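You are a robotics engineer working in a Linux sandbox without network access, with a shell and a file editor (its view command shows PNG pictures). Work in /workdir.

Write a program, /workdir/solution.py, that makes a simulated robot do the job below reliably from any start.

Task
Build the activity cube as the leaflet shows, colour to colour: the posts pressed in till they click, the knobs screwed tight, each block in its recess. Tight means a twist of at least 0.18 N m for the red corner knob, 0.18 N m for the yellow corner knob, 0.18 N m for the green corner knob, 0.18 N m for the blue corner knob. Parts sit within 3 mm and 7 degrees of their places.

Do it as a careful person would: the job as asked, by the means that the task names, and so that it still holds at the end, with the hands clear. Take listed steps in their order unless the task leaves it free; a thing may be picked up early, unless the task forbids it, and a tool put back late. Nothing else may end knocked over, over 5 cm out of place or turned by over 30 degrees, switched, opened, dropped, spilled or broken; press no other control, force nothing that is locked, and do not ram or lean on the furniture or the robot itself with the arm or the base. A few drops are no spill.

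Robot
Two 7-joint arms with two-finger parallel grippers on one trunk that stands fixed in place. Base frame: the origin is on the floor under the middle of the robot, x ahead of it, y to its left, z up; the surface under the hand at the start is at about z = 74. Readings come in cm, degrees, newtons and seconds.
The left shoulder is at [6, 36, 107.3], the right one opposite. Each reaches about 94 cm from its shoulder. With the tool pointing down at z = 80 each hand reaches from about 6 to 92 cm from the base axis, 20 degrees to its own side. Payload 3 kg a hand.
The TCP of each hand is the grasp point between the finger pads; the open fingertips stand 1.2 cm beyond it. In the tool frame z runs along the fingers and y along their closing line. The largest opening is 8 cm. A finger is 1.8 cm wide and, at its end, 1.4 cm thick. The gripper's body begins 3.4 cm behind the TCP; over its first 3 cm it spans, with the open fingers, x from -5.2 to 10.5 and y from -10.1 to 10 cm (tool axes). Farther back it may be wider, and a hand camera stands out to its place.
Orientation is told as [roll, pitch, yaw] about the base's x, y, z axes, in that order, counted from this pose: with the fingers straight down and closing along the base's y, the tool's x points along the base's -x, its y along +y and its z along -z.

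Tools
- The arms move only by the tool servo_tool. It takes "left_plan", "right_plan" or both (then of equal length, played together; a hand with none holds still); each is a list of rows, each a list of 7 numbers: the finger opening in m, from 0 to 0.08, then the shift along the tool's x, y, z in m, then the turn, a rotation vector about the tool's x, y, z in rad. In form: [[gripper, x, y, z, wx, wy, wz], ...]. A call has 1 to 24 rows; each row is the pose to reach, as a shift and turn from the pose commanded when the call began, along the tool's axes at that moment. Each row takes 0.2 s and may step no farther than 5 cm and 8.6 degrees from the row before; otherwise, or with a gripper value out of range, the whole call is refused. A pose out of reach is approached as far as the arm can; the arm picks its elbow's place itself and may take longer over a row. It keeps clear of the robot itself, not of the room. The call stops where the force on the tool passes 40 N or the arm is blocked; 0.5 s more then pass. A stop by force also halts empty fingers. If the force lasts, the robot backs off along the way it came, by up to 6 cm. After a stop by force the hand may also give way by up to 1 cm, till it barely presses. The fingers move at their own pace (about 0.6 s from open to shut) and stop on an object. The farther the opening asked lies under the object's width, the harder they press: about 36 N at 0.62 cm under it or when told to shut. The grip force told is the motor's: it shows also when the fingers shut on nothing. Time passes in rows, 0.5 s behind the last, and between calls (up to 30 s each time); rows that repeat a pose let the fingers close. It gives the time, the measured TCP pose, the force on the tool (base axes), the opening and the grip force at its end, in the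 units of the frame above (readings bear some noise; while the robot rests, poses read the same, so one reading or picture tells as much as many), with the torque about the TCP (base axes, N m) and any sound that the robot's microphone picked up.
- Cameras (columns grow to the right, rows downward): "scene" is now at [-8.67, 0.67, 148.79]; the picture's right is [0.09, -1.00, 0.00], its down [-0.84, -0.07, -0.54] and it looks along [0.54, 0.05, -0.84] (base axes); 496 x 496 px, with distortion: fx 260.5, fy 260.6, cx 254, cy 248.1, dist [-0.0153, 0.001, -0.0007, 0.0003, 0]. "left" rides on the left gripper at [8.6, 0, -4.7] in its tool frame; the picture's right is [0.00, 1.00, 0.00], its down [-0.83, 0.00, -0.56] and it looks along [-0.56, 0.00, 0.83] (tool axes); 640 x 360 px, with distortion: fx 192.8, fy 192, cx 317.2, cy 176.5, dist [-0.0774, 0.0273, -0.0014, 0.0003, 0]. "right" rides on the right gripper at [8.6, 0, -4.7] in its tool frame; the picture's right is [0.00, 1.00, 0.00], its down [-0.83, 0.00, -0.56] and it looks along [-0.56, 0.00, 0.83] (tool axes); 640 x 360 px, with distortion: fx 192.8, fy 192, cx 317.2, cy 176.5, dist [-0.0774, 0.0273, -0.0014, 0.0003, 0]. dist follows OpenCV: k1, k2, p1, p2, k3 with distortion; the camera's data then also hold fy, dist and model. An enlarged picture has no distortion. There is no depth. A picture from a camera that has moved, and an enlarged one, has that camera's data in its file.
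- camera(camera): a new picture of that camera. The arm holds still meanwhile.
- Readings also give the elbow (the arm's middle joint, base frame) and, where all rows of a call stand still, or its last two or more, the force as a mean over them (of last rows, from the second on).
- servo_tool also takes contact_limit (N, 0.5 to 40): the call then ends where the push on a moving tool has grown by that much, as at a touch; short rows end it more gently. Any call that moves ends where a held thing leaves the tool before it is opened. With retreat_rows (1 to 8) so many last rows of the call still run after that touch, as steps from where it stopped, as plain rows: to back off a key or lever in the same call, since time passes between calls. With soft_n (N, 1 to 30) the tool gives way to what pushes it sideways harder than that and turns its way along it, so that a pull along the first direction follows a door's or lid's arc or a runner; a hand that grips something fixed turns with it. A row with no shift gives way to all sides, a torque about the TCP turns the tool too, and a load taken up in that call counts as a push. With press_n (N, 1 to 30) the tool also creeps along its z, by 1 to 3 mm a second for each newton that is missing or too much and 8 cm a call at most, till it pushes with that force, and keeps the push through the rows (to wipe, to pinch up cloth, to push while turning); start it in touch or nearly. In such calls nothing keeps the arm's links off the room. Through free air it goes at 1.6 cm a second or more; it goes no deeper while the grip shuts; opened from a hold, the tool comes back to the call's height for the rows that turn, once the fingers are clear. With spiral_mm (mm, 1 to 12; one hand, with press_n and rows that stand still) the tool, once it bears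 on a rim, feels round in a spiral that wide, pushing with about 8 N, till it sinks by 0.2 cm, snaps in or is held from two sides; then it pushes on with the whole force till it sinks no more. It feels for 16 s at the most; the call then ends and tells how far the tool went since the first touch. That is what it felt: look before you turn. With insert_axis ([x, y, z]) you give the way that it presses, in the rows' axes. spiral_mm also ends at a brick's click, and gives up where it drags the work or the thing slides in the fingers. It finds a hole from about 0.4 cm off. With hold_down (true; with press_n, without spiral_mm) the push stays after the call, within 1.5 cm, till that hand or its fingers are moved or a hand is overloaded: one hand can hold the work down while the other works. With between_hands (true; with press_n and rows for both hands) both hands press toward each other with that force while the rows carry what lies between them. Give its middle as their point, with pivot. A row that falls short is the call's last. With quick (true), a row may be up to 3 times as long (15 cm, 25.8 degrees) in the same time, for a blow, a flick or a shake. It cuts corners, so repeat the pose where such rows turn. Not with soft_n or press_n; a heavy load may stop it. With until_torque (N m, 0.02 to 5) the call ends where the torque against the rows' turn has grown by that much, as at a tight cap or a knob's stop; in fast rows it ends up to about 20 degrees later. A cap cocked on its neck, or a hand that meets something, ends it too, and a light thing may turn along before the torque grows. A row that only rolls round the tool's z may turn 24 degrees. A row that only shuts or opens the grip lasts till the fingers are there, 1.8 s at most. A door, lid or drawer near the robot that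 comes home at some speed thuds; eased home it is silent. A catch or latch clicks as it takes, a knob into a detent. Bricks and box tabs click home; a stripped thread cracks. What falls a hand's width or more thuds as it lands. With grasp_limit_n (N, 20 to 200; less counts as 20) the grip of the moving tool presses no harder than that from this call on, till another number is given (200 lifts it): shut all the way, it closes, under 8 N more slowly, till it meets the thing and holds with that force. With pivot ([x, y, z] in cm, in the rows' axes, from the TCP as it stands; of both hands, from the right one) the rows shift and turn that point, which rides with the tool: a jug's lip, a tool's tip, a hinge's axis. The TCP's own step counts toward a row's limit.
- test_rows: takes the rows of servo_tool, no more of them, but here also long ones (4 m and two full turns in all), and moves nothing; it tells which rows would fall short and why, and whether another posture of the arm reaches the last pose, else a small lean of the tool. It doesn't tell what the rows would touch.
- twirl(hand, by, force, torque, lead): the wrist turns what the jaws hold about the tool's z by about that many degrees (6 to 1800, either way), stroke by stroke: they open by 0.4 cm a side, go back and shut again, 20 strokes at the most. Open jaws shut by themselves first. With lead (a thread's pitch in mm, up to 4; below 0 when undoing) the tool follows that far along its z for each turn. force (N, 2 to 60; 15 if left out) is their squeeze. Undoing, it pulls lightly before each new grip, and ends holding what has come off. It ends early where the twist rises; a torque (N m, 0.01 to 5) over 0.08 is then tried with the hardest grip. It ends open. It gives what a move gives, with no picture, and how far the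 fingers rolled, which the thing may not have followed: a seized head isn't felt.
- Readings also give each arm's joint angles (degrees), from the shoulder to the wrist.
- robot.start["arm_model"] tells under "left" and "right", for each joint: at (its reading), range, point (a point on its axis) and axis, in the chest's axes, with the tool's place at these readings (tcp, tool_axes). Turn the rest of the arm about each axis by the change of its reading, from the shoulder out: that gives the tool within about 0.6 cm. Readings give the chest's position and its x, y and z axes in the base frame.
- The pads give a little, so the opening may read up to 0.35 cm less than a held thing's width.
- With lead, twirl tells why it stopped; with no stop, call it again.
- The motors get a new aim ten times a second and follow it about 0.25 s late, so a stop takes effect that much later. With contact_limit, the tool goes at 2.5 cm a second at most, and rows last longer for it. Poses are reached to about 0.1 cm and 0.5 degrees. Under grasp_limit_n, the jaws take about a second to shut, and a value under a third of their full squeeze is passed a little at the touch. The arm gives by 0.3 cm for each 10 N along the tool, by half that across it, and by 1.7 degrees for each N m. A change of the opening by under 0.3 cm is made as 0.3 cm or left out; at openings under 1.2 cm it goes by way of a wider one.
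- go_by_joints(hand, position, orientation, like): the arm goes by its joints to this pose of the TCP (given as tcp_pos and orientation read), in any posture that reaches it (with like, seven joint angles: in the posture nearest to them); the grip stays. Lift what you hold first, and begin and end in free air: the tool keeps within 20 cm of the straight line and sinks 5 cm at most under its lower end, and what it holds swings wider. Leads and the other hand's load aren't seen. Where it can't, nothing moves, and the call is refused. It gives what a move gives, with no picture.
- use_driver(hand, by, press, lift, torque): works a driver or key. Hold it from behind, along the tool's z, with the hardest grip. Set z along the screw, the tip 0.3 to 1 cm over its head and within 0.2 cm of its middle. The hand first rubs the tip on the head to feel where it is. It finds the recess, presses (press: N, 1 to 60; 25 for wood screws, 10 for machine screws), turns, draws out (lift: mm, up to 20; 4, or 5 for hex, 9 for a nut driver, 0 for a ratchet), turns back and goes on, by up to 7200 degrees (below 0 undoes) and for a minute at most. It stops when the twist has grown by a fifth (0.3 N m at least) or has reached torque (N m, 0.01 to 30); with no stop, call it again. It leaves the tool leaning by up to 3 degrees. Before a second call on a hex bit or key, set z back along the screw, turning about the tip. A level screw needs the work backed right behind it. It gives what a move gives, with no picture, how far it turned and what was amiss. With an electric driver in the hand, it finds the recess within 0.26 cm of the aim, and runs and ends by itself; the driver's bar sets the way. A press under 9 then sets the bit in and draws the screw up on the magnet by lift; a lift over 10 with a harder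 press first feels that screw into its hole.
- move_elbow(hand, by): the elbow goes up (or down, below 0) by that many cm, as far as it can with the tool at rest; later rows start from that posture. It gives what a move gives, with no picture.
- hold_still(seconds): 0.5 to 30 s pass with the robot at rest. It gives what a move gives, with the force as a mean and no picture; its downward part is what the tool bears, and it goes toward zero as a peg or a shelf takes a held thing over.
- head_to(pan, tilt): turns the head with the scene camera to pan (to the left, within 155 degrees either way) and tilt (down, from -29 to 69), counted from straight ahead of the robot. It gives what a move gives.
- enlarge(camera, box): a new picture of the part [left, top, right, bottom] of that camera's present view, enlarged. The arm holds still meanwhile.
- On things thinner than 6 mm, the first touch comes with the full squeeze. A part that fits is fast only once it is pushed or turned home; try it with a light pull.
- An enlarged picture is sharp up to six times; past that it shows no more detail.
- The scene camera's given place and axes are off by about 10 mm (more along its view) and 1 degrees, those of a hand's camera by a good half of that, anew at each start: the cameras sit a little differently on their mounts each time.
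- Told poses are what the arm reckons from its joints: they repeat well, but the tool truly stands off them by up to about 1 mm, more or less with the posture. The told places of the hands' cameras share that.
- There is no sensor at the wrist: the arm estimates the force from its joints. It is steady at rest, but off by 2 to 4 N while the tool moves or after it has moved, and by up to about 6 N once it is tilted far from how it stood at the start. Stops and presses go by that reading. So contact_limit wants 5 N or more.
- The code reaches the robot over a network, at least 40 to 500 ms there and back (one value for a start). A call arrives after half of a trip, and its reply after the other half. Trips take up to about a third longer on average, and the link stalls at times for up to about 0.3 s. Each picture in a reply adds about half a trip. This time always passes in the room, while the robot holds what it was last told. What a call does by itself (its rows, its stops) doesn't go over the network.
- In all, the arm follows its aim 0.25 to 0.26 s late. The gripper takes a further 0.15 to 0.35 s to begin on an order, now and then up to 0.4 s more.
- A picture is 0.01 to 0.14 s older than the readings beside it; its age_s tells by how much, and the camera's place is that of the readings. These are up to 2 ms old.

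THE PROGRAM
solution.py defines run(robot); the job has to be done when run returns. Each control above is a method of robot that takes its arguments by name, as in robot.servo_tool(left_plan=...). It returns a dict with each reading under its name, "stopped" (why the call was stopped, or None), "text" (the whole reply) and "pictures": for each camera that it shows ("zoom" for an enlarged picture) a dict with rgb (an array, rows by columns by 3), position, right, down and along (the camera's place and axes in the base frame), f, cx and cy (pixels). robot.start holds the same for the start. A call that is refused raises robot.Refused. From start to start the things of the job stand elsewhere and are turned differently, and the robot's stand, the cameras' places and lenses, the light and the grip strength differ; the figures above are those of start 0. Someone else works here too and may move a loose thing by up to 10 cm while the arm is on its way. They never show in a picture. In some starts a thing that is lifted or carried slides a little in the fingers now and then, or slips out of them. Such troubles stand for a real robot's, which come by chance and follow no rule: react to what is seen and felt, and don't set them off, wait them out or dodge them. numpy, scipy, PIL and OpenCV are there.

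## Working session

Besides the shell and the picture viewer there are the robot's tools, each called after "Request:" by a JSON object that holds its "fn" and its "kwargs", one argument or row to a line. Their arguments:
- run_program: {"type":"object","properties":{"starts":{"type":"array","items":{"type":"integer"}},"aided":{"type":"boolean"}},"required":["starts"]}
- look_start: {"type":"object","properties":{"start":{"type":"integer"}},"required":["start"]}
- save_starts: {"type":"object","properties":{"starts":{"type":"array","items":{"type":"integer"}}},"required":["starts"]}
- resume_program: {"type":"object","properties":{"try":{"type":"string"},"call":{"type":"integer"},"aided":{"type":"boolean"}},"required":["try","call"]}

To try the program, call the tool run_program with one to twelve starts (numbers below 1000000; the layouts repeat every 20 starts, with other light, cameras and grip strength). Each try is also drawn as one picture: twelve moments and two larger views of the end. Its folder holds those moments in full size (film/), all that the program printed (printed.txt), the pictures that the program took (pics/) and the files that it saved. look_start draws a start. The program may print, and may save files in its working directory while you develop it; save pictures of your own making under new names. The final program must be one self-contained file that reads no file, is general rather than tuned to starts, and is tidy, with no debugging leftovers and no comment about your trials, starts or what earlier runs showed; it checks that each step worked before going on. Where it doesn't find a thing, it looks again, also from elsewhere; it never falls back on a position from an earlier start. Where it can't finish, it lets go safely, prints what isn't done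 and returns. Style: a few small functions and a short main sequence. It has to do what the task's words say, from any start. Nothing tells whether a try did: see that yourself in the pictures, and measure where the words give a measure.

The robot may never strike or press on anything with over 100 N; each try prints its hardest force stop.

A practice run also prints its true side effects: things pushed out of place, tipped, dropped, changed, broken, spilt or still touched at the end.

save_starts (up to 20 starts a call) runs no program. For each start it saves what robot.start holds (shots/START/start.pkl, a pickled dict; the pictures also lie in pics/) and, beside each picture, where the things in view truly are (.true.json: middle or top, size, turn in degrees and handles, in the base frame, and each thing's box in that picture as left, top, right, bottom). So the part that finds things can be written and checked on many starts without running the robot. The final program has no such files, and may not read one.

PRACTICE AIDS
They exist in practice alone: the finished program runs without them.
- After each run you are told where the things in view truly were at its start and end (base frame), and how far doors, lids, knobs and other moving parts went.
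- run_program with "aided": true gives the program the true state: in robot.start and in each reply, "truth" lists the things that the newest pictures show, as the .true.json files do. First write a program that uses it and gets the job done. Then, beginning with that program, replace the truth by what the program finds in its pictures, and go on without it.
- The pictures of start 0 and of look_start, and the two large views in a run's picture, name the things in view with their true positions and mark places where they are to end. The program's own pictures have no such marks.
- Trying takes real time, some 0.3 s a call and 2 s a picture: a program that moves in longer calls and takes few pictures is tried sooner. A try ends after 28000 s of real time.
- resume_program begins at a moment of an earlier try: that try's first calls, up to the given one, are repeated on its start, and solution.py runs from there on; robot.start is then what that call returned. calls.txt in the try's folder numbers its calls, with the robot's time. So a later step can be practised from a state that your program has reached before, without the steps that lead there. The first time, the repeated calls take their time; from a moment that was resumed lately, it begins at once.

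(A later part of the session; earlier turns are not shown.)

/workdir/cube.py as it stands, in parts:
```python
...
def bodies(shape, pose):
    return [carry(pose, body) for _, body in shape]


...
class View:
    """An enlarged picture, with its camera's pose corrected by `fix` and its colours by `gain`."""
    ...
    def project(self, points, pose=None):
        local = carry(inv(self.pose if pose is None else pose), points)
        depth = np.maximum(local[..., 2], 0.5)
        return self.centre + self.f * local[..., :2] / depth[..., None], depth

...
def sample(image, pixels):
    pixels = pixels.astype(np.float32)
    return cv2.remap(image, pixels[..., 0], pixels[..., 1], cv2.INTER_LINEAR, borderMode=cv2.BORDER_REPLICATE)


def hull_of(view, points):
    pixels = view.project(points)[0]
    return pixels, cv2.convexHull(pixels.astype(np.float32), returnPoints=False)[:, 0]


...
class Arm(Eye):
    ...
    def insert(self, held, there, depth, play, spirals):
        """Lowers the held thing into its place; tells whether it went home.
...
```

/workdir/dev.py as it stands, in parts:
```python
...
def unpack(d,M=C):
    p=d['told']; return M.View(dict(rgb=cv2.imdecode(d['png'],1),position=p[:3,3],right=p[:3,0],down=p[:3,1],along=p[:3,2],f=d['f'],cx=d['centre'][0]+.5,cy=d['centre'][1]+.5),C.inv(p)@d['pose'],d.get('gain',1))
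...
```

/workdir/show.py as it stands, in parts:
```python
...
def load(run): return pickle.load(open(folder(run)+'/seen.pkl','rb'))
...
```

Request:
{"fn": "run_program", "kwargs": {
  "starts": [13,14,15,16,17,18],
  "aided": true
}}

```text
start 13: the program ran to its end; ended at 2297 s after 1674 calls; force stops 0; side effects: none; picture: runs/035_start13/film.png
truly, at the start (base frame, cm): cube base middle [61.5, 8.9, 75.0], turned -96.0 degrees; orange sun panel middle [64.6, -14.2, 78.6], turned -90.0 degrees; purple star panel middle [52.2, -14.2, 78.6], turned -90.0 degrees; teal raindrop panel middle [70.8, -14.2, 78.6], turned -90.0 degrees; pink heart panel middle [58.4, -14.2, 78.6], turned -90.0 degrees; cube lid middle [64.7, 35.6, 76.4], turned -88.0 degrees; red round block middle [50.8, 32.3, 75.9], turned -88.0 degrees; blue square block middle [50.5, 43.9, 75.9], turned -88.0 degrees; green triangle block middle [50.4, 38.6, 75.9], turned -58.0 degrees; yellow hexagon block middle [51.0, 26.5, 75.9], turned -88.0 degrees; red corner post middle [58.4, -24.7, 80.4], turned -90.0 degrees; red corner knob middle [64.6, -30.5, 75.4], turned -135.0 degrees; yellow corner post middle [70.8, -24.7, 80.4], turned -90.0 degrees; yellow corner knob middle [52.2, -30.5, 75.4], turned -135.0 degrees; green corner post middle [52.2, -24.7, 80.4], turned -90.0 degrees; green corner knob middle [70.8, -30.5, 75.4], turned -135.0 degrees
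truly, at the end (base frame, cm): cube base middle [56.9, 9.3, 75.0], turned -96.0 degrees; orange sun panel middle [61.8, -12.3, 78.6], turned -92.0 degrees; purple star panel middle [53.2, -13.9, 77.3], turned -93.0 degrees; teal raindrop panel middle [67.9, -14.6, 78.6], turned -92.0 degrees; pink heart panel middle [42.4, -12.0, 75.2], turned -89.0 degrees; cube lid middle [64.7, 35.6, 76.4], turned -88.0 degrees; red round block middle [50.8, 32.3, 75.9], turned -88.0 degrees; blue square block middle [50.5, 43.9, 75.9], turned -88.0 degrees; green triangle block middle [50.4, 38.6, 75.9], turned -58.0 degrees; yellow hexagon block middle [51.0, 26.5, 75.9], turned -88.0 degrees; red corner post middle [60.0, -35.6, 75.8], turned -37.0 degrees; red corner knob middle [61.3, -29.2, 75.4], turned -137.0 degrees; yellow corner post middle [49.4, 3.3, 80.9], turned 174.0 degrees; yellow corner knob middle [48.9, -28.8, 75.4], turned -137.0 degrees; green corner post middle [62.9, 1.8, 80.9], turned -96.0 degrees; green corner knob middle [70.3, -30.0, 75.4], turned -157.0 degrees
blue post None
    the hand finds no way to it
    the hand finds no way to it
    the hand finds no way to it
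    the hand finds no way to it
  -> None
blue post it is not to be seen
green post ([55.2, -24.3, 80.5], -87.0, 36)
    moved
  -> ([52.1, -24.6, 80.4], -91.0, 0)
yellow post ([68.4, -29.6, 76.8], -6.0, 95)
    moved
  -> ([70.7, -24.7, 80.4], 180.0, 0)
red post ([53.1, -24.8, 77.1], -88.0, 90)
    the fingers bumped into something
    moved
    moved
    it cannot be made out where it fell
  -> ([58.3, -24.5, 82.0], 90.0, 0)
red post the fingers find no room beside it
pink panel ([58.1, -13.2, 78.6], -92.0, 0)
    it cannot be made out where it fell
teal panel ([70.5, -14.2, 78.6], -92.0, 0)
purple panel ([54.8, -14.0, 79.7], -92.0, 48)
    moved
    the hand finds no way to it
    the hand finds no way to it
    the hand finds no way to it
  -> ([53.2, -13.9, 77.3], -93.0, 90)
orange panel ([61.8, -12.3, 78.6], -92.0, 0)
cpu 166

start 14: the program ran to its end; ended at 1179 s after 1484 calls; force stops 0; side effects: none; picture: runs/035_start14/film.png
truly, at the start (base frame, cm): cube base middle [59.0, 4.2, 75.0], turned -90.0 degrees; orange sun panel middle [61.0, -17.8, 78.6], turned -90.0 degrees; purple star panel middle [48.6, -17.8, 78.6], turned -90.0 degrees; teal raindrop panel middle [67.2, -17.8, 78.6], turned -90.0 degrees; pink heart panel middle [54.8, -17.8, 78.6], turned -90.0 degrees; cube lid middle [61.5, 30.8, 76.4], turned -90.0 degrees; red round block middle [47.6, 27.9, 75.9], turned -90.0 degrees; blue square block middle [47.6, 39.5, 75.9], turned -90.0 degrees; green triangle block middle [47.3, 34.1, 75.9], turned -60.0 degrees; yellow hexagon block middle [47.6, 22.1, 75.9], turned -90.0 degrees; red corner post middle [54.8, -28.3, 80.4], turned -90.0 degrees; red corner knob middle [61.0, -34.1, 75.4], turned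 -135.0 degrees; yellow corner post middle [67.2, -28.3, 80.4], turned -90.0 degrees; yellow corner knob middle [48.6, -34.1, 75.4], turned -135.0 degrees; green corner post middle [48.6, -28.3, 80.4], turned -90.0 degrees; green corner knob middle [67.2, -34.1, 75.4], turned -135.0 degrees
truly, at the end (base frame, cm): cube base middle [59.0, 4.3, 75.0], turned -90.0 degrees; orange sun panel middle [60.9, -20.0, 79.7], turned -97.0 degrees; purple star panel middle [45.9, -16.8, 78.6], turned -97.0 degrees; teal raindrop panel middle [64.4, -19.2, 78.6], turned -97.0 degrees; pink heart panel middle [50.5, -16.3, 76.9], turned -97.0 degrees; cube lid middle [61.5, 30.8, 76.4], turned -90.0 degrees; red round block middle [47.6, 27.9, 75.9], turned -90.0 degrees; blue square block middle [47.6, 39.5, 75.9], turned -90.0 degrees; green triangle block middle [47.3, 34.1, 75.9], turned -60.0 degrees; yellow hexagon block middle [47.6, 22.1, 75.9], turned -90.0 degrees; red corner post middle [50.1, -31.3, 75.5], turned -96.0 degrees; red corner knob middle [56.8, -35.1, 75.4], turned -141.0 degrees; yellow corner post middle [52.2, -2.5, 80.9], turned -90.0 degrees; yellow corner knob middle [44.4, -33.6, 75.4], turned -141.0 degrees; green corner post middle [43.1, -22.1, 76.3], turned -173.0 degrees; green corner knob middle [62.7, -35.6, 75.4], turned -141.0 degrees
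blue post None
    moved
  -> None
green post ([46.3, -23.0, 76.3], -174.0, 103)
    the hand finds no way to it
    the hand finds no way to it
    the hand finds no way to it
    the hand finds no way to it
  -> ([46.3, -23.0, 76.3], -174.0, 103)
yellow post ([67.2, -28.2, 80.4], -90.0, 0)
red post the fingers did not close on it
pink panel ([50.0, -17.3, 78.5], -90.0, 16)
    the fingers did not close on it
    the hand finds no way to it
    the hand finds no way to it
    the hand finds no way to it
  -> ([51.9, -16.7, 76.9], -98.0, 56)
teal panel ([65.6, -19.9, 78.6], -98.0, 0)
purple panel ([47.2, -17.1, 78.6], -98.0, 0)
orange panel ([62.2, -20.3, 79.7], -98.0, 48)
    the fingers bumped into something
    it cannot be made out where it fell
    the fingers bumped into something
    it cannot be made out where it fell
  -> ([60.9, -20.0, 79.7], -97.0, 48)
cpu 168

start 15: the program ran to its end; ended at 1334 s after 1378 calls; force stops 0; side effects: none; picture: runs/035_start15/film.png
truly, at the start (base frame, cm): cube base middle [59.0, 11.3, 75.0], turned -90.0 degrees; orange sun panel middle [61.0, -10.7, 78.6], turned -90.0 degrees; purple star panel middle [48.6, -10.7, 78.6], turned -90.0 degrees; teal raindrop panel middle [67.2, -10.7, 78.6], turned -90.0 degrees; pink heart panel middle [54.8, -10.7, 78.6], turned -90.0 degrees; cube lid middle [61.5, 37.8, 76.4], turned -90.0 degrees; red round block middle [47.6, 34.9, 75.9], turned -90.0 degrees; blue square block middle [47.6, 46.5, 75.9], turned -90.0 degrees; green triangle block middle [47.3, 41.2, 75.9], turned -60.0 degrees; yellow hexagon block middle [47.6, 29.1, 75.9], turned -90.0 degrees; red corner post middle [54.8, -21.2, 80.4], turned -90.0 degrees; red corner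 knob middle [61.0, -27.0, 75.4], turned -135.0 degrees; yellow corner post middle [67.2, -21.2, 80.4], turned -90.0 degrees; yellow corner knob middle [48.6, -27.0, 75.4], turned -135.0 degrees; green corner post middle [48.6, -21.2, 80.4], turned -90.0 degrees; green corner knob middle [67.2, -27.0, 75.4], turned -135.0 degrees
truly, at the end (base frame, cm): cube base middle [54.4, 11.2, 75.0], turned -90.0 degrees; orange sun panel middle [69.7, -11.7, 77.3], turned -97.0 degrees; purple star panel middle [45.3, -8.9, 75.1], turned -93.0 degrees; teal raindrop panel middle [61.1, 11.3, 80.2], turned -89.0 degrees; pink heart panel middle [59.3, -10.4, 78.6], turned -97.0 degrees; cube lid middle [61.5, 37.8, 76.4], turned -90.0 degrees; red round block middle [47.6, 34.9, 75.9], turned -90.0 degrees; blue square block middle [47.6, 46.5, 75.9], turned -90.0 degrees; green triangle block middle [47.3, 41.2, 75.9], turned -60.0 degrees; yellow hexagon block middle [47.6, 29.1, 75.9], turned -90.0 degrees; red corner post middle [47.5, 18.0, 80.9], turned -180.0 degrees; red corner knob middle [63.2, -28.8, 75.4], turned -142.0 degrees; yellow corner post middle [47.6, 4.4, 80.9], turned -180.0 degrees; yellow corner knob middle [49.8, -26.8, 75.4], turned -141.0 degrees; green corner post middle [61.2, 4.5, 80.9], turned -90.0 degrees; green corner knob middle [69.4, -29.4, 75.4], turned -141.0 degrees
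blue post None
  -> None
green post ([48.6, -21.2, 80.4], -90.0, 0)
yellow post ([75.4, -25.1, 75.1], 6.0, 90)
    moved
  -> ([67.3, -21.3, 80.4], -180.0, 0)
red post ([48.9, -30.9, 76.2], -31.0, 105)
    moved
  -> ([54.8, -21.2, 80.4], 179.0, 0)
pink panel ([55.1, -9.0, 80.0], -87.0, 15)
    it cannot be made out where it fell
    it cannot be made out where it fell
    it cannot be made out where it fell
    it cannot be made out where it fell
  -> ([55.1, -9.0, 80.0], -87.0, 15)
teal panel ([67.4, -9.4, 78.6], -91.0, 0)
purple panel ([51.8, -11.1, 79.6], -91.0, 49)
    moved
    the hand finds no way to it
    the hand finds no way to it
    the hand finds no way to it
  -> ([45.3, -9.0, 75.1], -93.0, 101)
orange panel ([69.7, -11.7, 77.3], -97.0, 90)
    the hand finds no way to it
    the hand finds no way to it
    the hand finds no way to it
    the hand finds no way to it
  -> ([69.7, -11.7, 77.3], -97.0, 90)
cpu 141

start 16: the program ran to its end; ended at 1675 s after 1811 calls; force stops 0; side effects: none; picture: runs/035_start16/film.png
truly, at the start (base frame, cm): cube base middle [62.1, 1.2, 75.0], turned -93.0 degrees; orange sun panel middle [64.6, -21.3, 78.6], turned -90.0 degrees; purple star panel middle [52.2, -21.3, 78.6], turned -90.0 degrees; teal raindrop panel middle [70.8, -21.3, 78.6], turned -90.0 degrees; pink heart panel middle [58.4, -21.3, 78.6], turned -90.0 degrees; cube lid middle [65.0, 27.2, 76.4], turned -90.0 degrees; red round block middle [51.1, 24.3, 75.9], turned -90.0 degrees; blue square block middle [51.1, 35.9, 75.9], turned -90.0 degrees; green triangle block middle [50.9, 30.6, 75.9], turned -60.0 degrees; yellow hexagon block middle [51.1, 18.5, 75.9], turned -90.0 degrees; red corner post middle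 [58.4, -31.8, 80.4], turned -90.0 degrees; red corner knob middle [64.6, -37.6, 75.4], turned -135.0 degrees; yellow corner post middle [70.8, -31.8, 80.4], turned -90.0 degrees; yellow corner knob middle [52.2, -37.6, 75.4], turned -135.0 degrees; green corner post middle [52.2, -31.8, 80.4], turned -90.0 degrees; green corner knob middle [70.8, -37.6, 75.4], turned -135.0 degrees
truly, at the end (base frame, cm): cube base middle [62.1, 1.2, 75.0], turned -93.0 degrees; orange sun panel middle [62.3, -17.2, 77.4], turned -83.0 degrees; purple star panel middle [50.2, -21.6, 78.6], turned -85.0 degrees; teal raindrop panel middle [68.7, -19.0, 78.6], turned -85.0 degrees; pink heart panel middle [59.4, -23.2, 77.2], turned -85.0 degrees; cube lid middle [65.0, 27.2, 76.4], turned -90.0 degrees; red round block middle [51.1, 24.3, 75.9], turned -90.0 degrees; blue square block middle [51.1, 35.9, 75.9], turned -90.0 degrees; green triangle block middle [50.9, 30.6, 75.9], turned -60.0 degrees; yellow hexagon block middle [51.1, 18.5, 75.9], turned -90.0 degrees; red corner post middle [60.4, -41.9, 75.9], turned -85.0 degrees; red corner knob middle [65.9, -37.2, 75.4], turned -126.0 degrees; yellow corner post middle [67.1, -24.5, 76.3], turned 96.0 degrees; yellow corner knob middle [51.8, -37.7, 75.4], turned -129.0 degrees; green corner post middle [68.5, -5.9, 80.9], turned 177.0 degrees; green corner knob middle [70.4, -35.9, 75.4], turned -129.0 degrees
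blue post None
    moved
  -> None
green post ([45.0, -31.8, 76.0], -85.0, 105)
    moved
  -> ([52.4, -31.7, 80.4], 179.0, 0)
yellow post ([68.9, -26.3, 76.3], 89.0, 102)
    the hand finds no way to it
    the hand finds no way to it
    the hand finds no way to it
    the hand finds no way to it
  -> ([68.9, -26.3, 76.3], 89.0, 102)
red post ([53.6, -31.8, 77.1], -90.0, 90)
    moved
    moved
    moved
    moved
  -> ([58.7, -31.8, 82.0], 179.0, 0)
red post the fingers find no room beside it
pink panel ([61.6, -18.9, 79.7], -92.0, 48)
    moved
    it cannot be made out where it fell
    it cannot be made out where it fell
    the hand finds no way to it
  -> ([59.3, -23.2, 77.2], -85.0, 90)
teal panel ([68.7, -19.0, 78.6], -85.0, 0)
    it cannot be made out where it fell
purple panel ([50.2, -21.6, 78.6], -85.0, 0)
    it cannot be made out where it fell
orange panel it is not to be seen
cpu 200

start 17: the program ran to its end; ended at 1514 s after 1291 calls; force stops 0; side effects: none; picture: runs/035_start17/film.png
truly, at the start (base frame, cm): cube base middle [62.5, 7.8, 75.0], turned -90.0 degrees; orange sun panel middle [64.6, -14.2, 78.6], turned -90.0 degrees; purple star panel middle [52.2, -14.2, 78.6], turned -90.0 degrees; teal raindrop panel middle [70.8, -14.2, 78.6], turned -90.0 degrees; pink heart panel middle [58.4, -14.2, 78.6], turned -90.0 degrees; cube lid middle [64.4, 34.9, 76.4], turned -90.0 degrees; red round block middle [50.5, 31.8, 75.9], turned -90.0 degrees; blue square block middle [50.4, 43.4, 75.9], turned -90.0 degrees; green triangle block middle [50.2, 38.1, 75.9], turned -60.0 degrees; yellow hexagon block middle [50.5, 26.0, 75.9], turned -90.0 degrees; red corner post middle [58.4, -24.7, 80.4], turned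 -90.0 degrees; red corner knob middle [64.6, -30.5, 75.4], turned -135.0 degrees; yellow corner post middle [70.8, -24.7, 80.4], turned -90.0 degrees; yellow corner knob middle [52.2, -30.5, 75.4], turned -135.0 degrees; green corner post middle [52.2, -24.7, 80.4], turned -90.0 degrees; green corner knob middle [70.8, -30.5, 75.4], turned -135.0 degrees
truly, at the end (base frame, cm): cube base middle [57.8, 7.8, 75.0], turned -90.0 degrees; orange sun panel middle [65.0, -12.6, 78.6], turned -92.0 degrees; purple star panel middle [56.6, -15.7, 77.8], turned -94.0 degrees; teal raindrop panel middle [74.4, -13.5, 76.4], turned -85.0 degrees; pink heart panel middle [58.2, -13.1, 77.3], turned -92.0 degrees; cube lid middle [64.4, 34.9, 76.4], turned -90.0 degrees; red round block middle [50.5, 31.8, 75.9], turned -90.0 degrees; blue square block middle [50.4, 43.4, 75.9], turned -90.0 degrees; green triangle block middle [50.2, 38.1, 75.9], turned -60.0 degrees; yellow hexagon block middle [50.5, 26.0, 75.9], turned -90.0 degrees; red corner post middle [51.0, 14.6, 80.9], turned 180.0 degrees; red corner knob middle [64.5, -30.5, 75.4], turned -137.0 degrees; yellow corner post middle [70.8, -24.8, 80.4], turned -92.0 degrees; yellow corner knob middle [52.0, -30.0, 75.4], turned -137.0 degrees; green corner post middle [64.6, 1.0, 80.9], turned -90.0 degrees; green corner knob middle [70.6, -30.7, 75.4], turned -137.0 degrees
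blue post None
    moved
  -> None
green post ([52.2, -24.7, 80.4], -90.0, 0)
yellow post it slipped out of the fingers
red post ([53.4, -24.5, 77.1], -92.0, 90)
    moved
  -> ([58.5, -24.6, 80.4], -180.0, 0)
pink panel ([57.6, -13.2, 77.3], -86.0, 90)
    the hand finds no way to it
    the hand finds no way to it
    the hand finds no way to it
    the hand finds no way to it
  -> ([57.6, -13.2, 77.3], -86.0, 90)
teal panel ([74.4, -13.2, 76.3], -84.0, 113)
    the hand finds no way to it
    the hand finds no way to it
    the hand finds no way to it
    the hand finds no way to it
  -> ([74.4, -13.2, 76.3], -84.0, 113)
purple panel ([56.3, -16.0, 77.7], -92.0, 83)
    the hand finds no way to it
    the hand finds no way to it
    the hand finds no way to it
    the hand finds no way to it
  -> ([56.3, -16.0, 77.7], -92.0, 83)
orange panel ([65.0, -12.6, 78.6], -92.0, 0)
cpu 132

start 18: the program ran to its end; ended at 1548 s after 2302 calls; force stops 0; side effects: none; picture: runs/035_start18/film.png
truly, at the start (base frame, cm): cube base middle [59.0, 4.3, 75.0], turned -90.0 degrees; orange sun panel middle [61.0, -17.8, 78.6], turned -90.0 degrees; purple star panel middle [48.6, -17.8, 78.6], turned -90.0 degrees; teal raindrop panel middle [67.2, -17.8, 78.6], turned -90.0 degrees; pink heart panel middle [54.8, -17.8, 78.6], turned -90.0 degrees; cube lid middle [61.5, 30.8, 76.4], turned -90.0 degrees; red round block middle [47.6, 27.9, 75.9], turned -90.0 degrees; blue square block middle [47.6, 39.5, 75.9], turned -90.0 degrees; green triangle block middle [47.3, 34.1, 75.9], turned -60.0 degrees; yellow hexagon block middle [47.6, 22.1, 75.9], turned -90.0 degrees; red corner post middle [54.8, -28.3, 80.4], turned -90.0 degrees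; red corner knob middle [61.0, -34.1, 75.4], turned -135.0 degrees; yellow corner post middle [67.2, -28.3, 80.4], turned -90.0 degrees; yellow corner knob middle [48.6, -34.1, 75.4], turned -135.0 degrees; green corner post middle [48.6, -28.3, 80.4], turned -90.0 degrees; green corner knob middle [67.2, -34.1, 75.4], turned -135.0 degrees
truly, at the end (base frame, cm): cube base middle [59.0, 4.3, 75.0], turned -90.0 degrees; orange sun panel middle [59.4, -14.8, 78.6], turned -84.0 degrees; purple star panel middle [46.9, -16.0, 78.6], turned -84.0 degrees; teal raindrop panel middle [70.0, -15.8, 75.9], turned -84.0 degrees; pink heart panel middle [55.9, -15.3, 79.7], turned -84.0 degrees; cube lid middle [61.5, 30.8, 76.4], turned -90.0 degrees; red round block middle [47.6, 27.9, 75.9], turned -90.0 degrees; blue square block middle [47.6, 39.5, 75.9], turned -90.0 degrees; green triangle block middle [47.3, 34.1, 75.9], turned -60.0 degrees; yellow hexagon block middle [47.6, 22.1, 75.9], turned -90.0 degrees; red corner post middle [51.4, -21.0, 76.3], turned 96.0 degrees; red corner knob middle [61.0, -31.8, 75.4], turned -129.0 degrees; yellow corner post middle [59.5, -22.3, 75.5], turned 62.0 degrees; yellow corner knob middle [48.7, -32.7, 75.4], turned -129.0 degrees; green corner post middle [44.0, -21.1, 76.1], turned -174.0 degrees; green corner knob middle [67.2, -30.7, 75.4], turned -129.0 degrees
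blue post None
    moved
  -> None
green post ([45.1, -19.7, 76.2], -178.0, 93)
    the hand finds no way to it
    the hand finds no way to it
    the hand finds no way to it
    the hand finds no way to it
  -> ([45.1, -19.7, 76.2], -178.0, 93)
yellow post ([61.1, -21.9, 76.5], -113.0, 100)
    the hand finds no way to it
    the hand finds no way to it
    the hand finds no way to it
    the hand finds no way to it
  -> ([61.1, -21.9, 76.5], -113.0, 100)
red post ([53.0, -20.1, 76.3], 102.0, 103)
    it cannot be made out where it fell
    it cannot be made out where it fell
    it cannot be made out where it fell
    it cannot be made out where it fell
  -> ([53.0, -20.1, 76.3], 102.0, 103)
pink panel ([57.6, -14.8, 79.7], -88.0, 48)
    the fingers did not close on it
    it cannot be made out where it fell
    it cannot be made out where it fell
    it cannot be made out where it fell
  -> ([55.9, -15.3, 79.7], -84.0, 48)
teal panel ([70.0, -15.8, 75.9], -84.0, 113)
    the hand finds no way to it
    the hand finds no way to it
    the hand finds no way to it
    the hand finds no way to it
  -> ([70.0, -15.8, 75.9], -84.0, 113)
purple panel ([46.9, -16.0, 78.6], -84.0, 0)
    it cannot be made out where it fell
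    it cannot be made out where it fell
    it cannot be made out where it fell
orange panel it is not to be seen
cpu 274
```

```bash
cd /workdir && cat > lg2.sh <<'E'
#!/bin/bash
# lg2.sh run_start "part name" [n]
awk -v p="dropped $2" 'index($0,p){f=1} f{print} f&&/=  after/{exit}' runs/$1/log.txt | grep -v 'likeliest\|go_by\|fit recover' | sed 's/stopped in row//; s/ servo//; s/ (right hand)//' | cut -c1-${4:-190} | awk '/=  examined/{g=1} g||/=/{print}' | head -${3:-40}
E
chmod +x lg2.sh; ./lg2.sh 035_start13 "purple panel" 26; echo; ./lg2.sh 035_start15 "purple panel" 24;  echo; ./lg2.sh 035_start16 "pink panel" 24
```

```text
1825 =  dropped purple panel ([54.8, -14.0, 79.7], -92.0, 48) call 1311
1903 =  examined [ 54.78 -13.95  79.63] tilt 48.0 4 entry 11
1908   r  [55.27, -9.47, 103.09] [0.0, 0.3, -85.0] F [-1.0, -0.2, 0.2] w 8.01  
1912   r  [48.01, -27.99, 102.95] [-0.1, 0.0, 50.0] F [-1.2, 1.5, 0.4] w 8.01  
1912 =  plan askew 40.0 hand [ 56.77 -16.53  81.49] z [-0.14  0.   -0.99] x [ 0.04  1.   -0.  ] op 4.7 room 1.0 | put [ 51.84 -15.33  81.4 ] z [ 0.  0. -1.] x [0.04 1.   0.  ] tip 1.0
1918   r  [57.5, -16.55, 102.99] [-8.2, -0.4, -92.2] F [-1.9, -1.7, 1.6] w 4.69  
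1920   r  [57.51, -16.55, 86.48] [-8.2, 0.1, -92.2] F [-1.8, -0.7, 1.6] w 4.69  
1924 . r {'contact_limit': 10} [56.77, -16.5, 81.48] [-8.2, 0.1, -92.2] F [-0.9, 0.2, 1.9] w 4.69  
1931   r  [57.11, -16.44, 82.11] [-8.1, 0.3, -92.2] F [2.7, -0.2, 10.6] w 2.65  
1934   r  [56.46, -16.54, 86.85] [-8.3, 0.0, -92.1] F [-0.5, -1.5, -4.4] w 0.59  
1935   r  [56.38, -16.51, 86.85] [-8.4, -0.2, -92.1] F [-1.0, -0.9, -3.8] w 0.59  
1938   r  [56.43, -16.51, 103.02] [-8.6, -0.2, -92.1] F [-0.9, -0.8, -1.7] w 0.59  
1943   r  [47.96, -28.01, 102.95] [-0.1, -0.3, 50.0] F [0.0, 0.2, -0.5] w 0.59  
1948   r  [51.8, -15.34, 97.49] [0.0, -0.3, -91.8] F [-1.4, -0.7, 1.2] w 0.59  
1950   r  [51.83, -15.33, 85.37] [-0.2, 0.1, -92.3] F [-1.7, 0.6, 1.9] w 0.59  
1950   fit in_hand 760  d [ 0.    0.05  0.36  0.01 -1.27 -0.03] 0.64
1950   fit in_hand 761  d [0.11 0.02 0.35 0.01 1.45 0.1 ] 1.0
1950   fit in_hand 762  d [ 0.05  0.01 -0.1   0.01  1.07  0.08] 1.0
1950   fit in_hand 763  d [-0.01  0.01 -0.55  0.    0.67  0.06] 1.0
1950 =  held purple panel [0.11 0.02 0.85 0.01 1.45 0.1 ] False
1952   r  [51.84, -15.43, 85.48] [0.4, -1.0, -92.3] F [0.0, 0.3, 3.1] w 0.59  
1954   r  [51.82, -15.51, 85.41] [0.5, -0.8, -92.4] F [-0.2, 1.0, 4.4] w 0.59  
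1955   r  [51.78, -15.53, 85.39] [0.6, -0.9, -92.4] F [0.6, -0.1, 5.9] w 0.59  
1957   r  [51.73, -15.5, 85.35] [0.6, -0.9, -92.4] F [0.5, -0.1, 5.7] w 0.59  
1958 . r {'contact_limit': 8} [51.71, -15.48, 85.27] [0.4, -1.1, -92.3] F [-1.6, -0.7, 2.6] w 0.59  4: TOUCH 
1976 ! r {'press_n': 8, 'insert_axis': [0.019197442399689672, -0.0069799737363129884, 0.9997913473180047], 'spiral_mm': 3} [51.59, -15.26, 85.2] [0.2, -1.4, -93.1] F [-1.7, -1.1, 8.2] w 0.59

 869 =  dropped purple panel ([51.8, -11.1, 79.6], -91.0, 49) call 819
 907 =  examined [ 51.85 -11.12  79.61] tilt 49.0 4 entry 6
 911   r  [52.35, -7.22, 103.1] [0.1, 0.2, -85.3] F [1.9, 1.8, 0.2] w 8.0  
 916   r  [47.95, -27.98, 102.95] [-0.1, 0.2, 50.0] F [3.0, 2.3, 0.8] w 8.0  
 916 =  plan askew 30.0 hand [ 53.9  -15.84  81.44] z [-0.09  0.66 -0.74] x [0.59 0.63 0.5 ] op 3.8 room 2 | put [ 48.8  -15.46  81.4 ] z [ 0.01  0.77 -0.64] x [0.01 0.64 0.77] tip 1.0
 921   r  [54.39, -19.18, 103.0] [-31.7, 29.9, -133.5] F [0.7, 0.6, 3.2] w 3.88  
 923   r  [54.37, -19.2, 85.18] [-30.7, 29.7, -132.5] F [0.7, 1.5, 2.8] w 3.88  
 927 . r {'contact_limit': 10} [53.89, -15.78, 81.41] [-30.7, 30.1, -132.9] F [0.1, 1.0, 3.5] w 3.88  
 928   r  [53.86, -15.73, 81.7] [-32.1, 30.4, -132.9] F [-2.4, 1.4, 9.5] w 1.52  
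 931   r  [53.89, -15.82, 87.2] [-29.6, 29.7, -132.8] F [0.5, 1.2, 1.1] w 0.59  
 932   r  [53.89, -15.83, 87.18] [-29.6, 29.7, -132.8] F [0.6, 1.2, 1.3] w 0.59  
 935   r  [53.93, -15.83, 103.0] [-29.6, 29.6, -132.8] F [0.7, 1.0, 0.9] w 0.59  
 940   r  [47.92, -27.92, 103.04] [-0.1, 0.0, 49.7] F [2.8, 1.3, -0.1] w 0.59  
 945   r  [48.75, -15.47, 97.5] [0.0, 49.9, -90.8] F [1.0, 0.9, 2.6] w 0.59  
 946   r  [48.78, -15.49, 85.34] [0.0, 50.3, -91.0] F [0.6, 1.2, 3.1] w 0.59  
 946   fit in_hand 379  d [ 0.09 -0.09  0.24  0.04  1.58 -0.06] 0.75
 946   fit in_hand 380  d [ 0.01 -0.09 -0.22  0.05  2.01 -0.07] 0.74
 946   fit in_hand 381  d [ 0.08 -0.09 -0.14  0.06  2.61 -0.07] 0.57
 946   fit in_hand 382  d [ 0.11 -0.08 -0.19  0.06  2.94 -0.08] 0.49
 946 =  held purple panel [ 0.09 -0.09  0.24  0.04  1.58 -0.06] False
 948   r  [48.9, -15.72, 84.61] [0.1, 48.4, -91.0] F [1.8, 2.5, 3.6] w 0.59  
 953 . r {'contact_limit': 8} [48.96, -15.72, 82.16] [0.2, 48.7, -90.8] F [1.2, 1.8, 3.5] w 0.59  24: TOUCH 
 957 ! r {'press_n': 8, 'insert_axis': [-0.7512641335035111, -0.0023038357563178735, 0.6599976470049167], 'spiral_mm': 3} [48.92, -15.82, 81.56] [1.0, 49.8, -91.5] F [1.2, 0.9, 4.8] w 0.59  
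 957 =  insert teal panel True [ 0.22  0.05  0.19  1.38 -0.68 -1.21]

1202 =  dropped pink panel ([61.6, -18.9, 79.7], -92.0, 48) call 1104
1244 =  examined [ 61.65 -18.93  79.65] tilt 48.0 4 entry 10
1248   r  [59.04, -16.09, 102.96] [0.1, -0.2, -84.7] F [1.0, -0.4, -0.3] w 8.01  
1252   r  [48.03, -27.93, 102.94] [0.2, -0.3, 49.8] F [-0.4, -0.3, 1.2] w 8.01  
1252 =  plan askew 40.0 hand [ 63.94 -14.32  81.53] z [-0.13 -0.13 -0.98] x [ 0.09 -0.99  0.12] op 4.7 room 1.2 | put [ 58.97 -14.19  81.4 ] z [-0.01 -0.17 -0.98] x [-0.04 -0.98  0.17] tip 1
1255   r  [64.59, -13.7, 103.0] [8.5, 6.9, 95.0] F [-0.5, -1.6, 1.0] w 4.69  
1257   r  [64.63, -13.63, 86.42] [8.2, 6.5, 94.8] F [0.3, -2.7, 1.0] w 4.69  
1260 . r {'contact_limit': 10} [63.96, -14.36, 81.52] [8.2, 6.5, 94.8] F [-1.8, -1.0, 0.1] w 4.69  
1266   r  [64.22, -14.32, 82.08] [8.2, 6.9, 95.0] F [3.3, 0.1, 9.1] w 2.43  
1268   r  [63.74, -14.35, 87.01] [8.2, 6.5, 94.9] F [-0.1, -1.3, -3.5] w 0.54  
1270   r  [63.74, -14.35, 87.01] [8.2, 6.5, 94.9] F [0.2, -1.1, -3.2] w 0.54  
1272   r  [63.78, -14.37, 102.95] [8.6, 6.7, 95.0] F [0.0, -2.0, 0.4] w 0.53  
1275   r  [47.99, -27.95, 102.89] [0.3, 0.0, 50.0] F [-1.0, -0.8, -0.4] w 0.53  
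1276   r  [59.03, -14.21, 97.55] [0.0, 10.2, 87.7] F [-0.1, -1.6, 0.6] w 0.53  
1278   r  [59.04, -14.14, 85.53] [-0.2, 10.2, 87.5] F [-0.3, 0.0, 4.0] w 0.54  
1278   fit in_hand 590  d [-0.13 -0.04 -0.48  0.01 -2.22 -0.12] 0.83
1278   fit in_hand 591  d [ 0.01 -0.05  0.05  0.03  1.57 -0.26] 0.66
1278   fit in_hand 592  d [ 0.02 -0.06 -0.1   0.03  2.72 -0.27] 0.66
1278   fit in_hand 593  d [ 0.03 -0.07 -0.25  0.02  3.74 -0.25] 0.67
1278 =  held pink panel [-0.13 -0.04 -0.48  0.01 -2.22 -0.12] False
1280   r  [58.95, -14.33, 84.19] [-0.1, 12.0, 87.6] F [0.3, 0.5, 4.7] w 0.54  
1281   r  [58.91, -14.33, 84.19] [-0.3, 11.9, 87.7] F [0.6, 1.9, 6.5] w 0.54  
1282   r  [58.86, -14.53, 83.96] [-0.2, 12.0, 87.6] F [0.2, 0.3, 4.9] w 0.54  
1283   r  [58.88, -14.51, 83.94] [-0.1, 12.0, 87.6] F [-0.2, -0.7, 3.6] w 0.54  
```

```bash
cd /workdir && ./lg2.sh 035_start15 "purple panel" 36 | tail -14; grep -n "957 ! r" runs/035_start15/log.txt | cut -c150-700; grep -h " lift " runs/032_*/log.txt | awk '{print $3}' | sort -g | awk '{a[NR]=$1} END{print NR,a[1],a[2],a[3],a[int(NR*.05)],a[int(NR*.5)],a[int(NR*.95)],a[NR-2],a[NR-1],a[NR]}'; cat > my/fv.py <<'E'
import cv2,pickle,sys,numpy as np
sys.path.insert(0,'/workdir')
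import cube as C, dev
ims=[]
for a in sys.argv[1:]:
    run,i=a.split(':'); r,s=run.split('_')
    e=pickle.load(open(f'runs/{int(r):03d}_start{s}/fallen.pkl','rb'))[int(i)]
    p=[q for q in C.PARTS if q.name==e['part']][0]; row=[]
    for v in e.get('views',[]):
        im=np.ascontiguousarray(cv2.imdecode(v['png'],1)[:,:,::-1]); V=dev.unpack(v)
        if 'pose' in e:
            for b in C.bodies(p.shape,e['pose']):
                px,o=C.hull_of(V,b); cv2.polylines(im,[np.int32(px[o])],True,(0,0,0),1)
        row.append(cv2.resize(im,(480,270),interpolation=cv2.INTER_AREA))
    ims.append(np.hstack((row+[np.zeros((270,480,3),np.uint8)]*4)[:4]))
cv2.imwrite('my/a.png',np.vstack(ims))
E
python - <<'E'
import pickle
for s in range(13,19):
    print(s,[(i,e['part'].split()[0][:3]+e['part'].split()[1][:2],len(e.get('views',[])),'pose' in e) for i,e in enumerate(pickle.load(open(f'/workdir/runs/035_start{s}/fallen.pkl','rb')))])
E
python my/fv.py 35_15:6 35_15:7 35_15:2 35_13:0 35_14:1
```

```text
 957 ! r {'press_n': 8, 'insert_axis': [-0.7512641335035111, -0.0023038357563178735, 0.6599976470049167], 'spiral_mm': 3} [48.92, -15.82, 81.56] [1.0, 49.8, -91.5] F [1.2, 0.9, 4.8] w 0.59  
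 957 =  insert teal panel True [ 0.22  0.05  0.19  1.38 -0.68 -1.21]
 959   r  [48.9, -15.82, 81.56] [1.0, 49.9, -91.5] F [0.7, 0.9, 4.2] w 2.01  
 960   r  [48.9, -15.82, 81.56] [1.0, 49.9, -91.5] F [0.6, 0.8, 4.2] w 2.29  
 962   r  [48.89, -15.81, 92.03] [0.9, 49.8, -91.6] F [1.1, 0.8, 3.4] w 2.29  
 966   r  [48.93, -15.74, 91.97] [-0.1, 0.2, 50.4] F [1.3, 1.7, 0.8] w 2.29  
 967   r  [41.87, -10.69, 92.03] [0.1, 0.0, 88.7] F [2.1, 0.7, 0.6] w 2.29  
 969   r  [41.93, -10.59, 89.88] [0.1, 0.0, 89.1] F [1.6, 1.4, 0.4] w 2.29  
 971   r  [41.9, -10.62, 100.05] [0.0, -0.2, 89.0] F [2.5, 2.2, 0.2] w 2.29  
 974   r  [42.03, -45.03, 104.97] [0.1, -0.3, 0.1] F [2.5, 1.7, 1.3] w 2.29  
 989   r  [49.13, -13.72, 92.85] [0.3, 0.0, 95.0] F [2.4, 1.9, -0.9] w 8.0  
 992   r  [48.62, -10.14, 93.03] [0.1, 0.2, -175.2] F [2.5, 0.3, 1.2] w 8.0  
 996   r  [45.92, -13.32, 93.01] [0.0, -0.1, 95.1] F [2.7, 1.5, 1.7] w 8.0  
 999   r  [42.67, -10.57, 92.99] [-0.2, 0.1, 5.2] F [3.0, 0.8, 1.0] w 8.0  
1.56] [1.0, 49.8, -91.5] F [1.2, 0.9, 4.8] w 0.59 stopped in row 5 (right hand): it sank and bears again, or is held from two sides ['the right tool went since the first touch: [0.0, -0.07, -0.57]']
173 -0.51 -0.37 -0.3 -0.15 -0.01 0.26 0.38 0.4 0.59
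13 [(0, 'blupo', 4, True), (1, 'blupo', 4, True), (2, 'blupo', 4, True), (3, 'blupo', 4, True), (4, 'grepo', 4, True), (5, 'yelpo', 4, True), (6, 'redpo', 4, True), (7, 'redpo', 4, True), (8, 'redpo', 4, True), (9, 'redpo', 3, False), (10, 'pinpa', 2, False), (11, 'purpa', 4, True), (12, 'purpa', 4, True), (13, 'purpa', 4, True), (14, 'purpa', 4, True)]
14 [(0, 'blupo', 4, True), (1, 'grepo', 4, True), (2, 'grepo', 4, True), (3, 'grepo', 4, True), (4, 'grepo', 4, True), (5, 'pinpa', 3, True), (6, 'pinpa', 4, True), (7, 'pinpa', 4, True), (8, 'pinpa', 4, True), (9, 'orapa', 4, True), (10, 'orapa', 4, False), (11, 'orapa', 4, True), (12, 'orapa', 4, False)]
15 [(0, 'yelpo', 4, True), (1, 'redpo', 4, True), (2, 'pinpa', 3, False), (3, 'pinpa', 3, False), (4, 'pinpa', 3, False), (5, 'pinpa', 3, False), (6, 'purpa', 4, True), (7, 'purpa', 4, True), (8, 'purpa', 4, True), (9, 'purpa', 4, True), (10, 'orapa', 4, True), (11, 'orapa', 4, True), (12, 'orapa', 4, True), (13, 'orapa', 4, True)]
16 [(0, 'blupo', 4, True), (1, 'grepo', 4, True), (2, 'yelpo', 4, True), (3, 'yelpo', 4, True), (4, 'yelpo', 4, True), (5, 'yelpo', 4, True), (6, 'redpo', 4, True), (7, 'redpo', 4, True), (8, 'redpo', 4, True), (9, 'redpo', 3, True), (10, 'pinpa', 4, True), (11, 'pinpa', 4, False), (12, 'pinpa', 4, False), (13, 'pinpa', 4, True), (14, 'teapa', 2, False), (15, 'purpa', 2, False)]
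17 [(0, 'blupo', 4, True), (1, 'redpo', 4, True), (2, 'pinpa', 4, True), (3, 'pinpa', 4, True), (4, 'pinpa', 4, True), (5, 'pinpa', 4, True), (6, 'teapa', 4, True), (7, 'teapa', 4, True), (8, 'teapa', 4, True), (9, 'teapa', 4, True), (10, 'purpa', 4, True), (11, 'purpa', 4, True), (12, 'purpa', 4, True), (13, 'purpa', 4, True)]
18 [(0, 'blupo', 4, True), (1, 'grepo', 4, True), (2, 'grepo', 4, True), (3, 'grepo', 4, True), (4, 'grepo', 4, True), (5, 'yelpo', 4, True), (6, 'yelpo', 4, True), (7, 'yelpo', 4, True), (8, 'yelpo', 4, True), (9, 'redpo', 4, False), (10, 'redpo', 4, False), (11, 'redpo', 4, False), (12, 'redpo', 4, False), (13, 'pinpa', 4, True), (14, 'pinpa', 4, False), (15, 'pinpa', 4, False), (16, 'pinpa', 4, False), (17, 'teapa', 4, True), (18, 'teapa', 4, True), (19, 'teapa', 4, True), (20, 'teapa', 4, True), (21, 'purpa', 2, False), (22, 'purpa', 2, False), (23, 'purpa', 2, False)]
```

View /workdir/my/a.png

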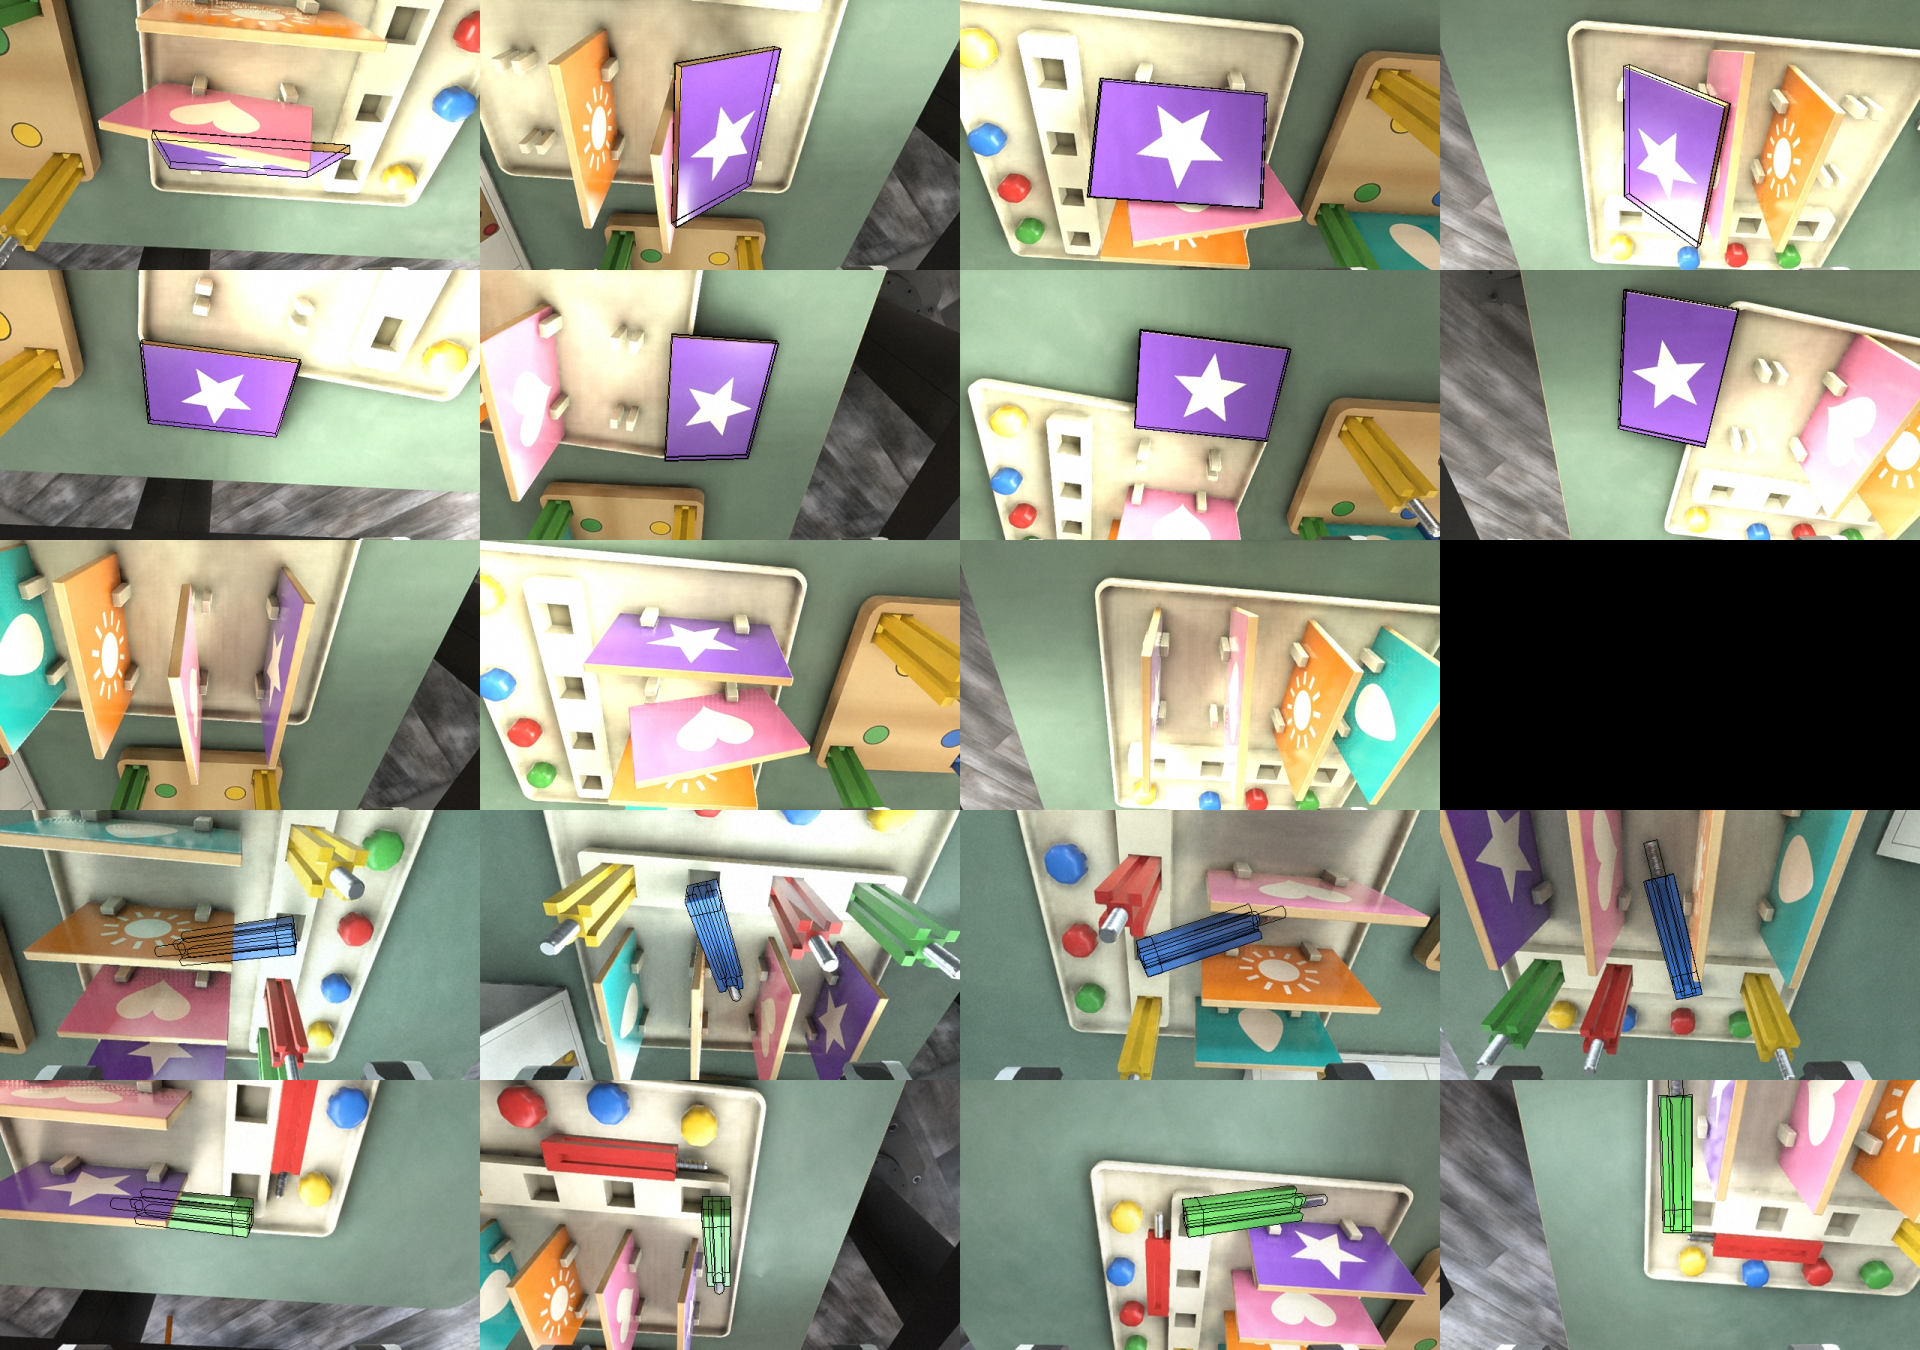

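```bash
cd /workdir && ls shots/0 shots/0/pics && python - <<'E'
import pickle,json,glob,cv2,numpy as np,sys
sys.path.insert(0,'/workdir')
import cube as C
tiles=[]
for s in range(20):
    st=pickle.load(open(f'shots/{s}/start.pkl','rb')); p=st['pictures']['scene']
    tr=json.load(open(glob.glob(f'shots/{s}/pics/*scene*.true.json')[0]))
    tr=tr if isinstance(tr,list) else tr.get('things',tr)
    base=[t for t in tr if 'base' in t['name']]
    bx=base[0]['centre'] if base else [55,0,75]
    v=C.View(p,np.eye(4))
    xs=np.arange(100,15,-.4); ys=np.arange(70,-70,-.4)
    g=np.stack([*np.meshgrid(xs,ys,indexing='ij'),np.full((len(xs),len(ys)),74.)],-1)
    im=C.sample(np.uint8(p['rgb']),v.project(g)[0])[:,:,::-1].copy()
    for x in (30,40,50): cv2.line(im,(0,int((100-x)/.4)),(20,int((100-x)/.4)),(0,0,255),1)
    cv2.circle(im,(int((70-bx[1])/.4),int((100-bx[0]+16)/.4)),3,(0,0,255),-1)
    cv2.putText(im,f'{s} {bx[0]:.0f}',(5,15),0,.5,(0,255,255),1); tiles.append(im)
cv2.imwrite('my/a.png',np.vstack([np.hstack(tiles[i:i+5]) for i in range(0,20,5)]))
E
```

```text
shots/0:
pics
start.pkl

shots/0/pics:
000_left.json
000_left.png
000_left.true.json
000_right.json
000_right.png
000_right.true.json
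000_scene.json
000_scene.png
000_scene.true.json
```

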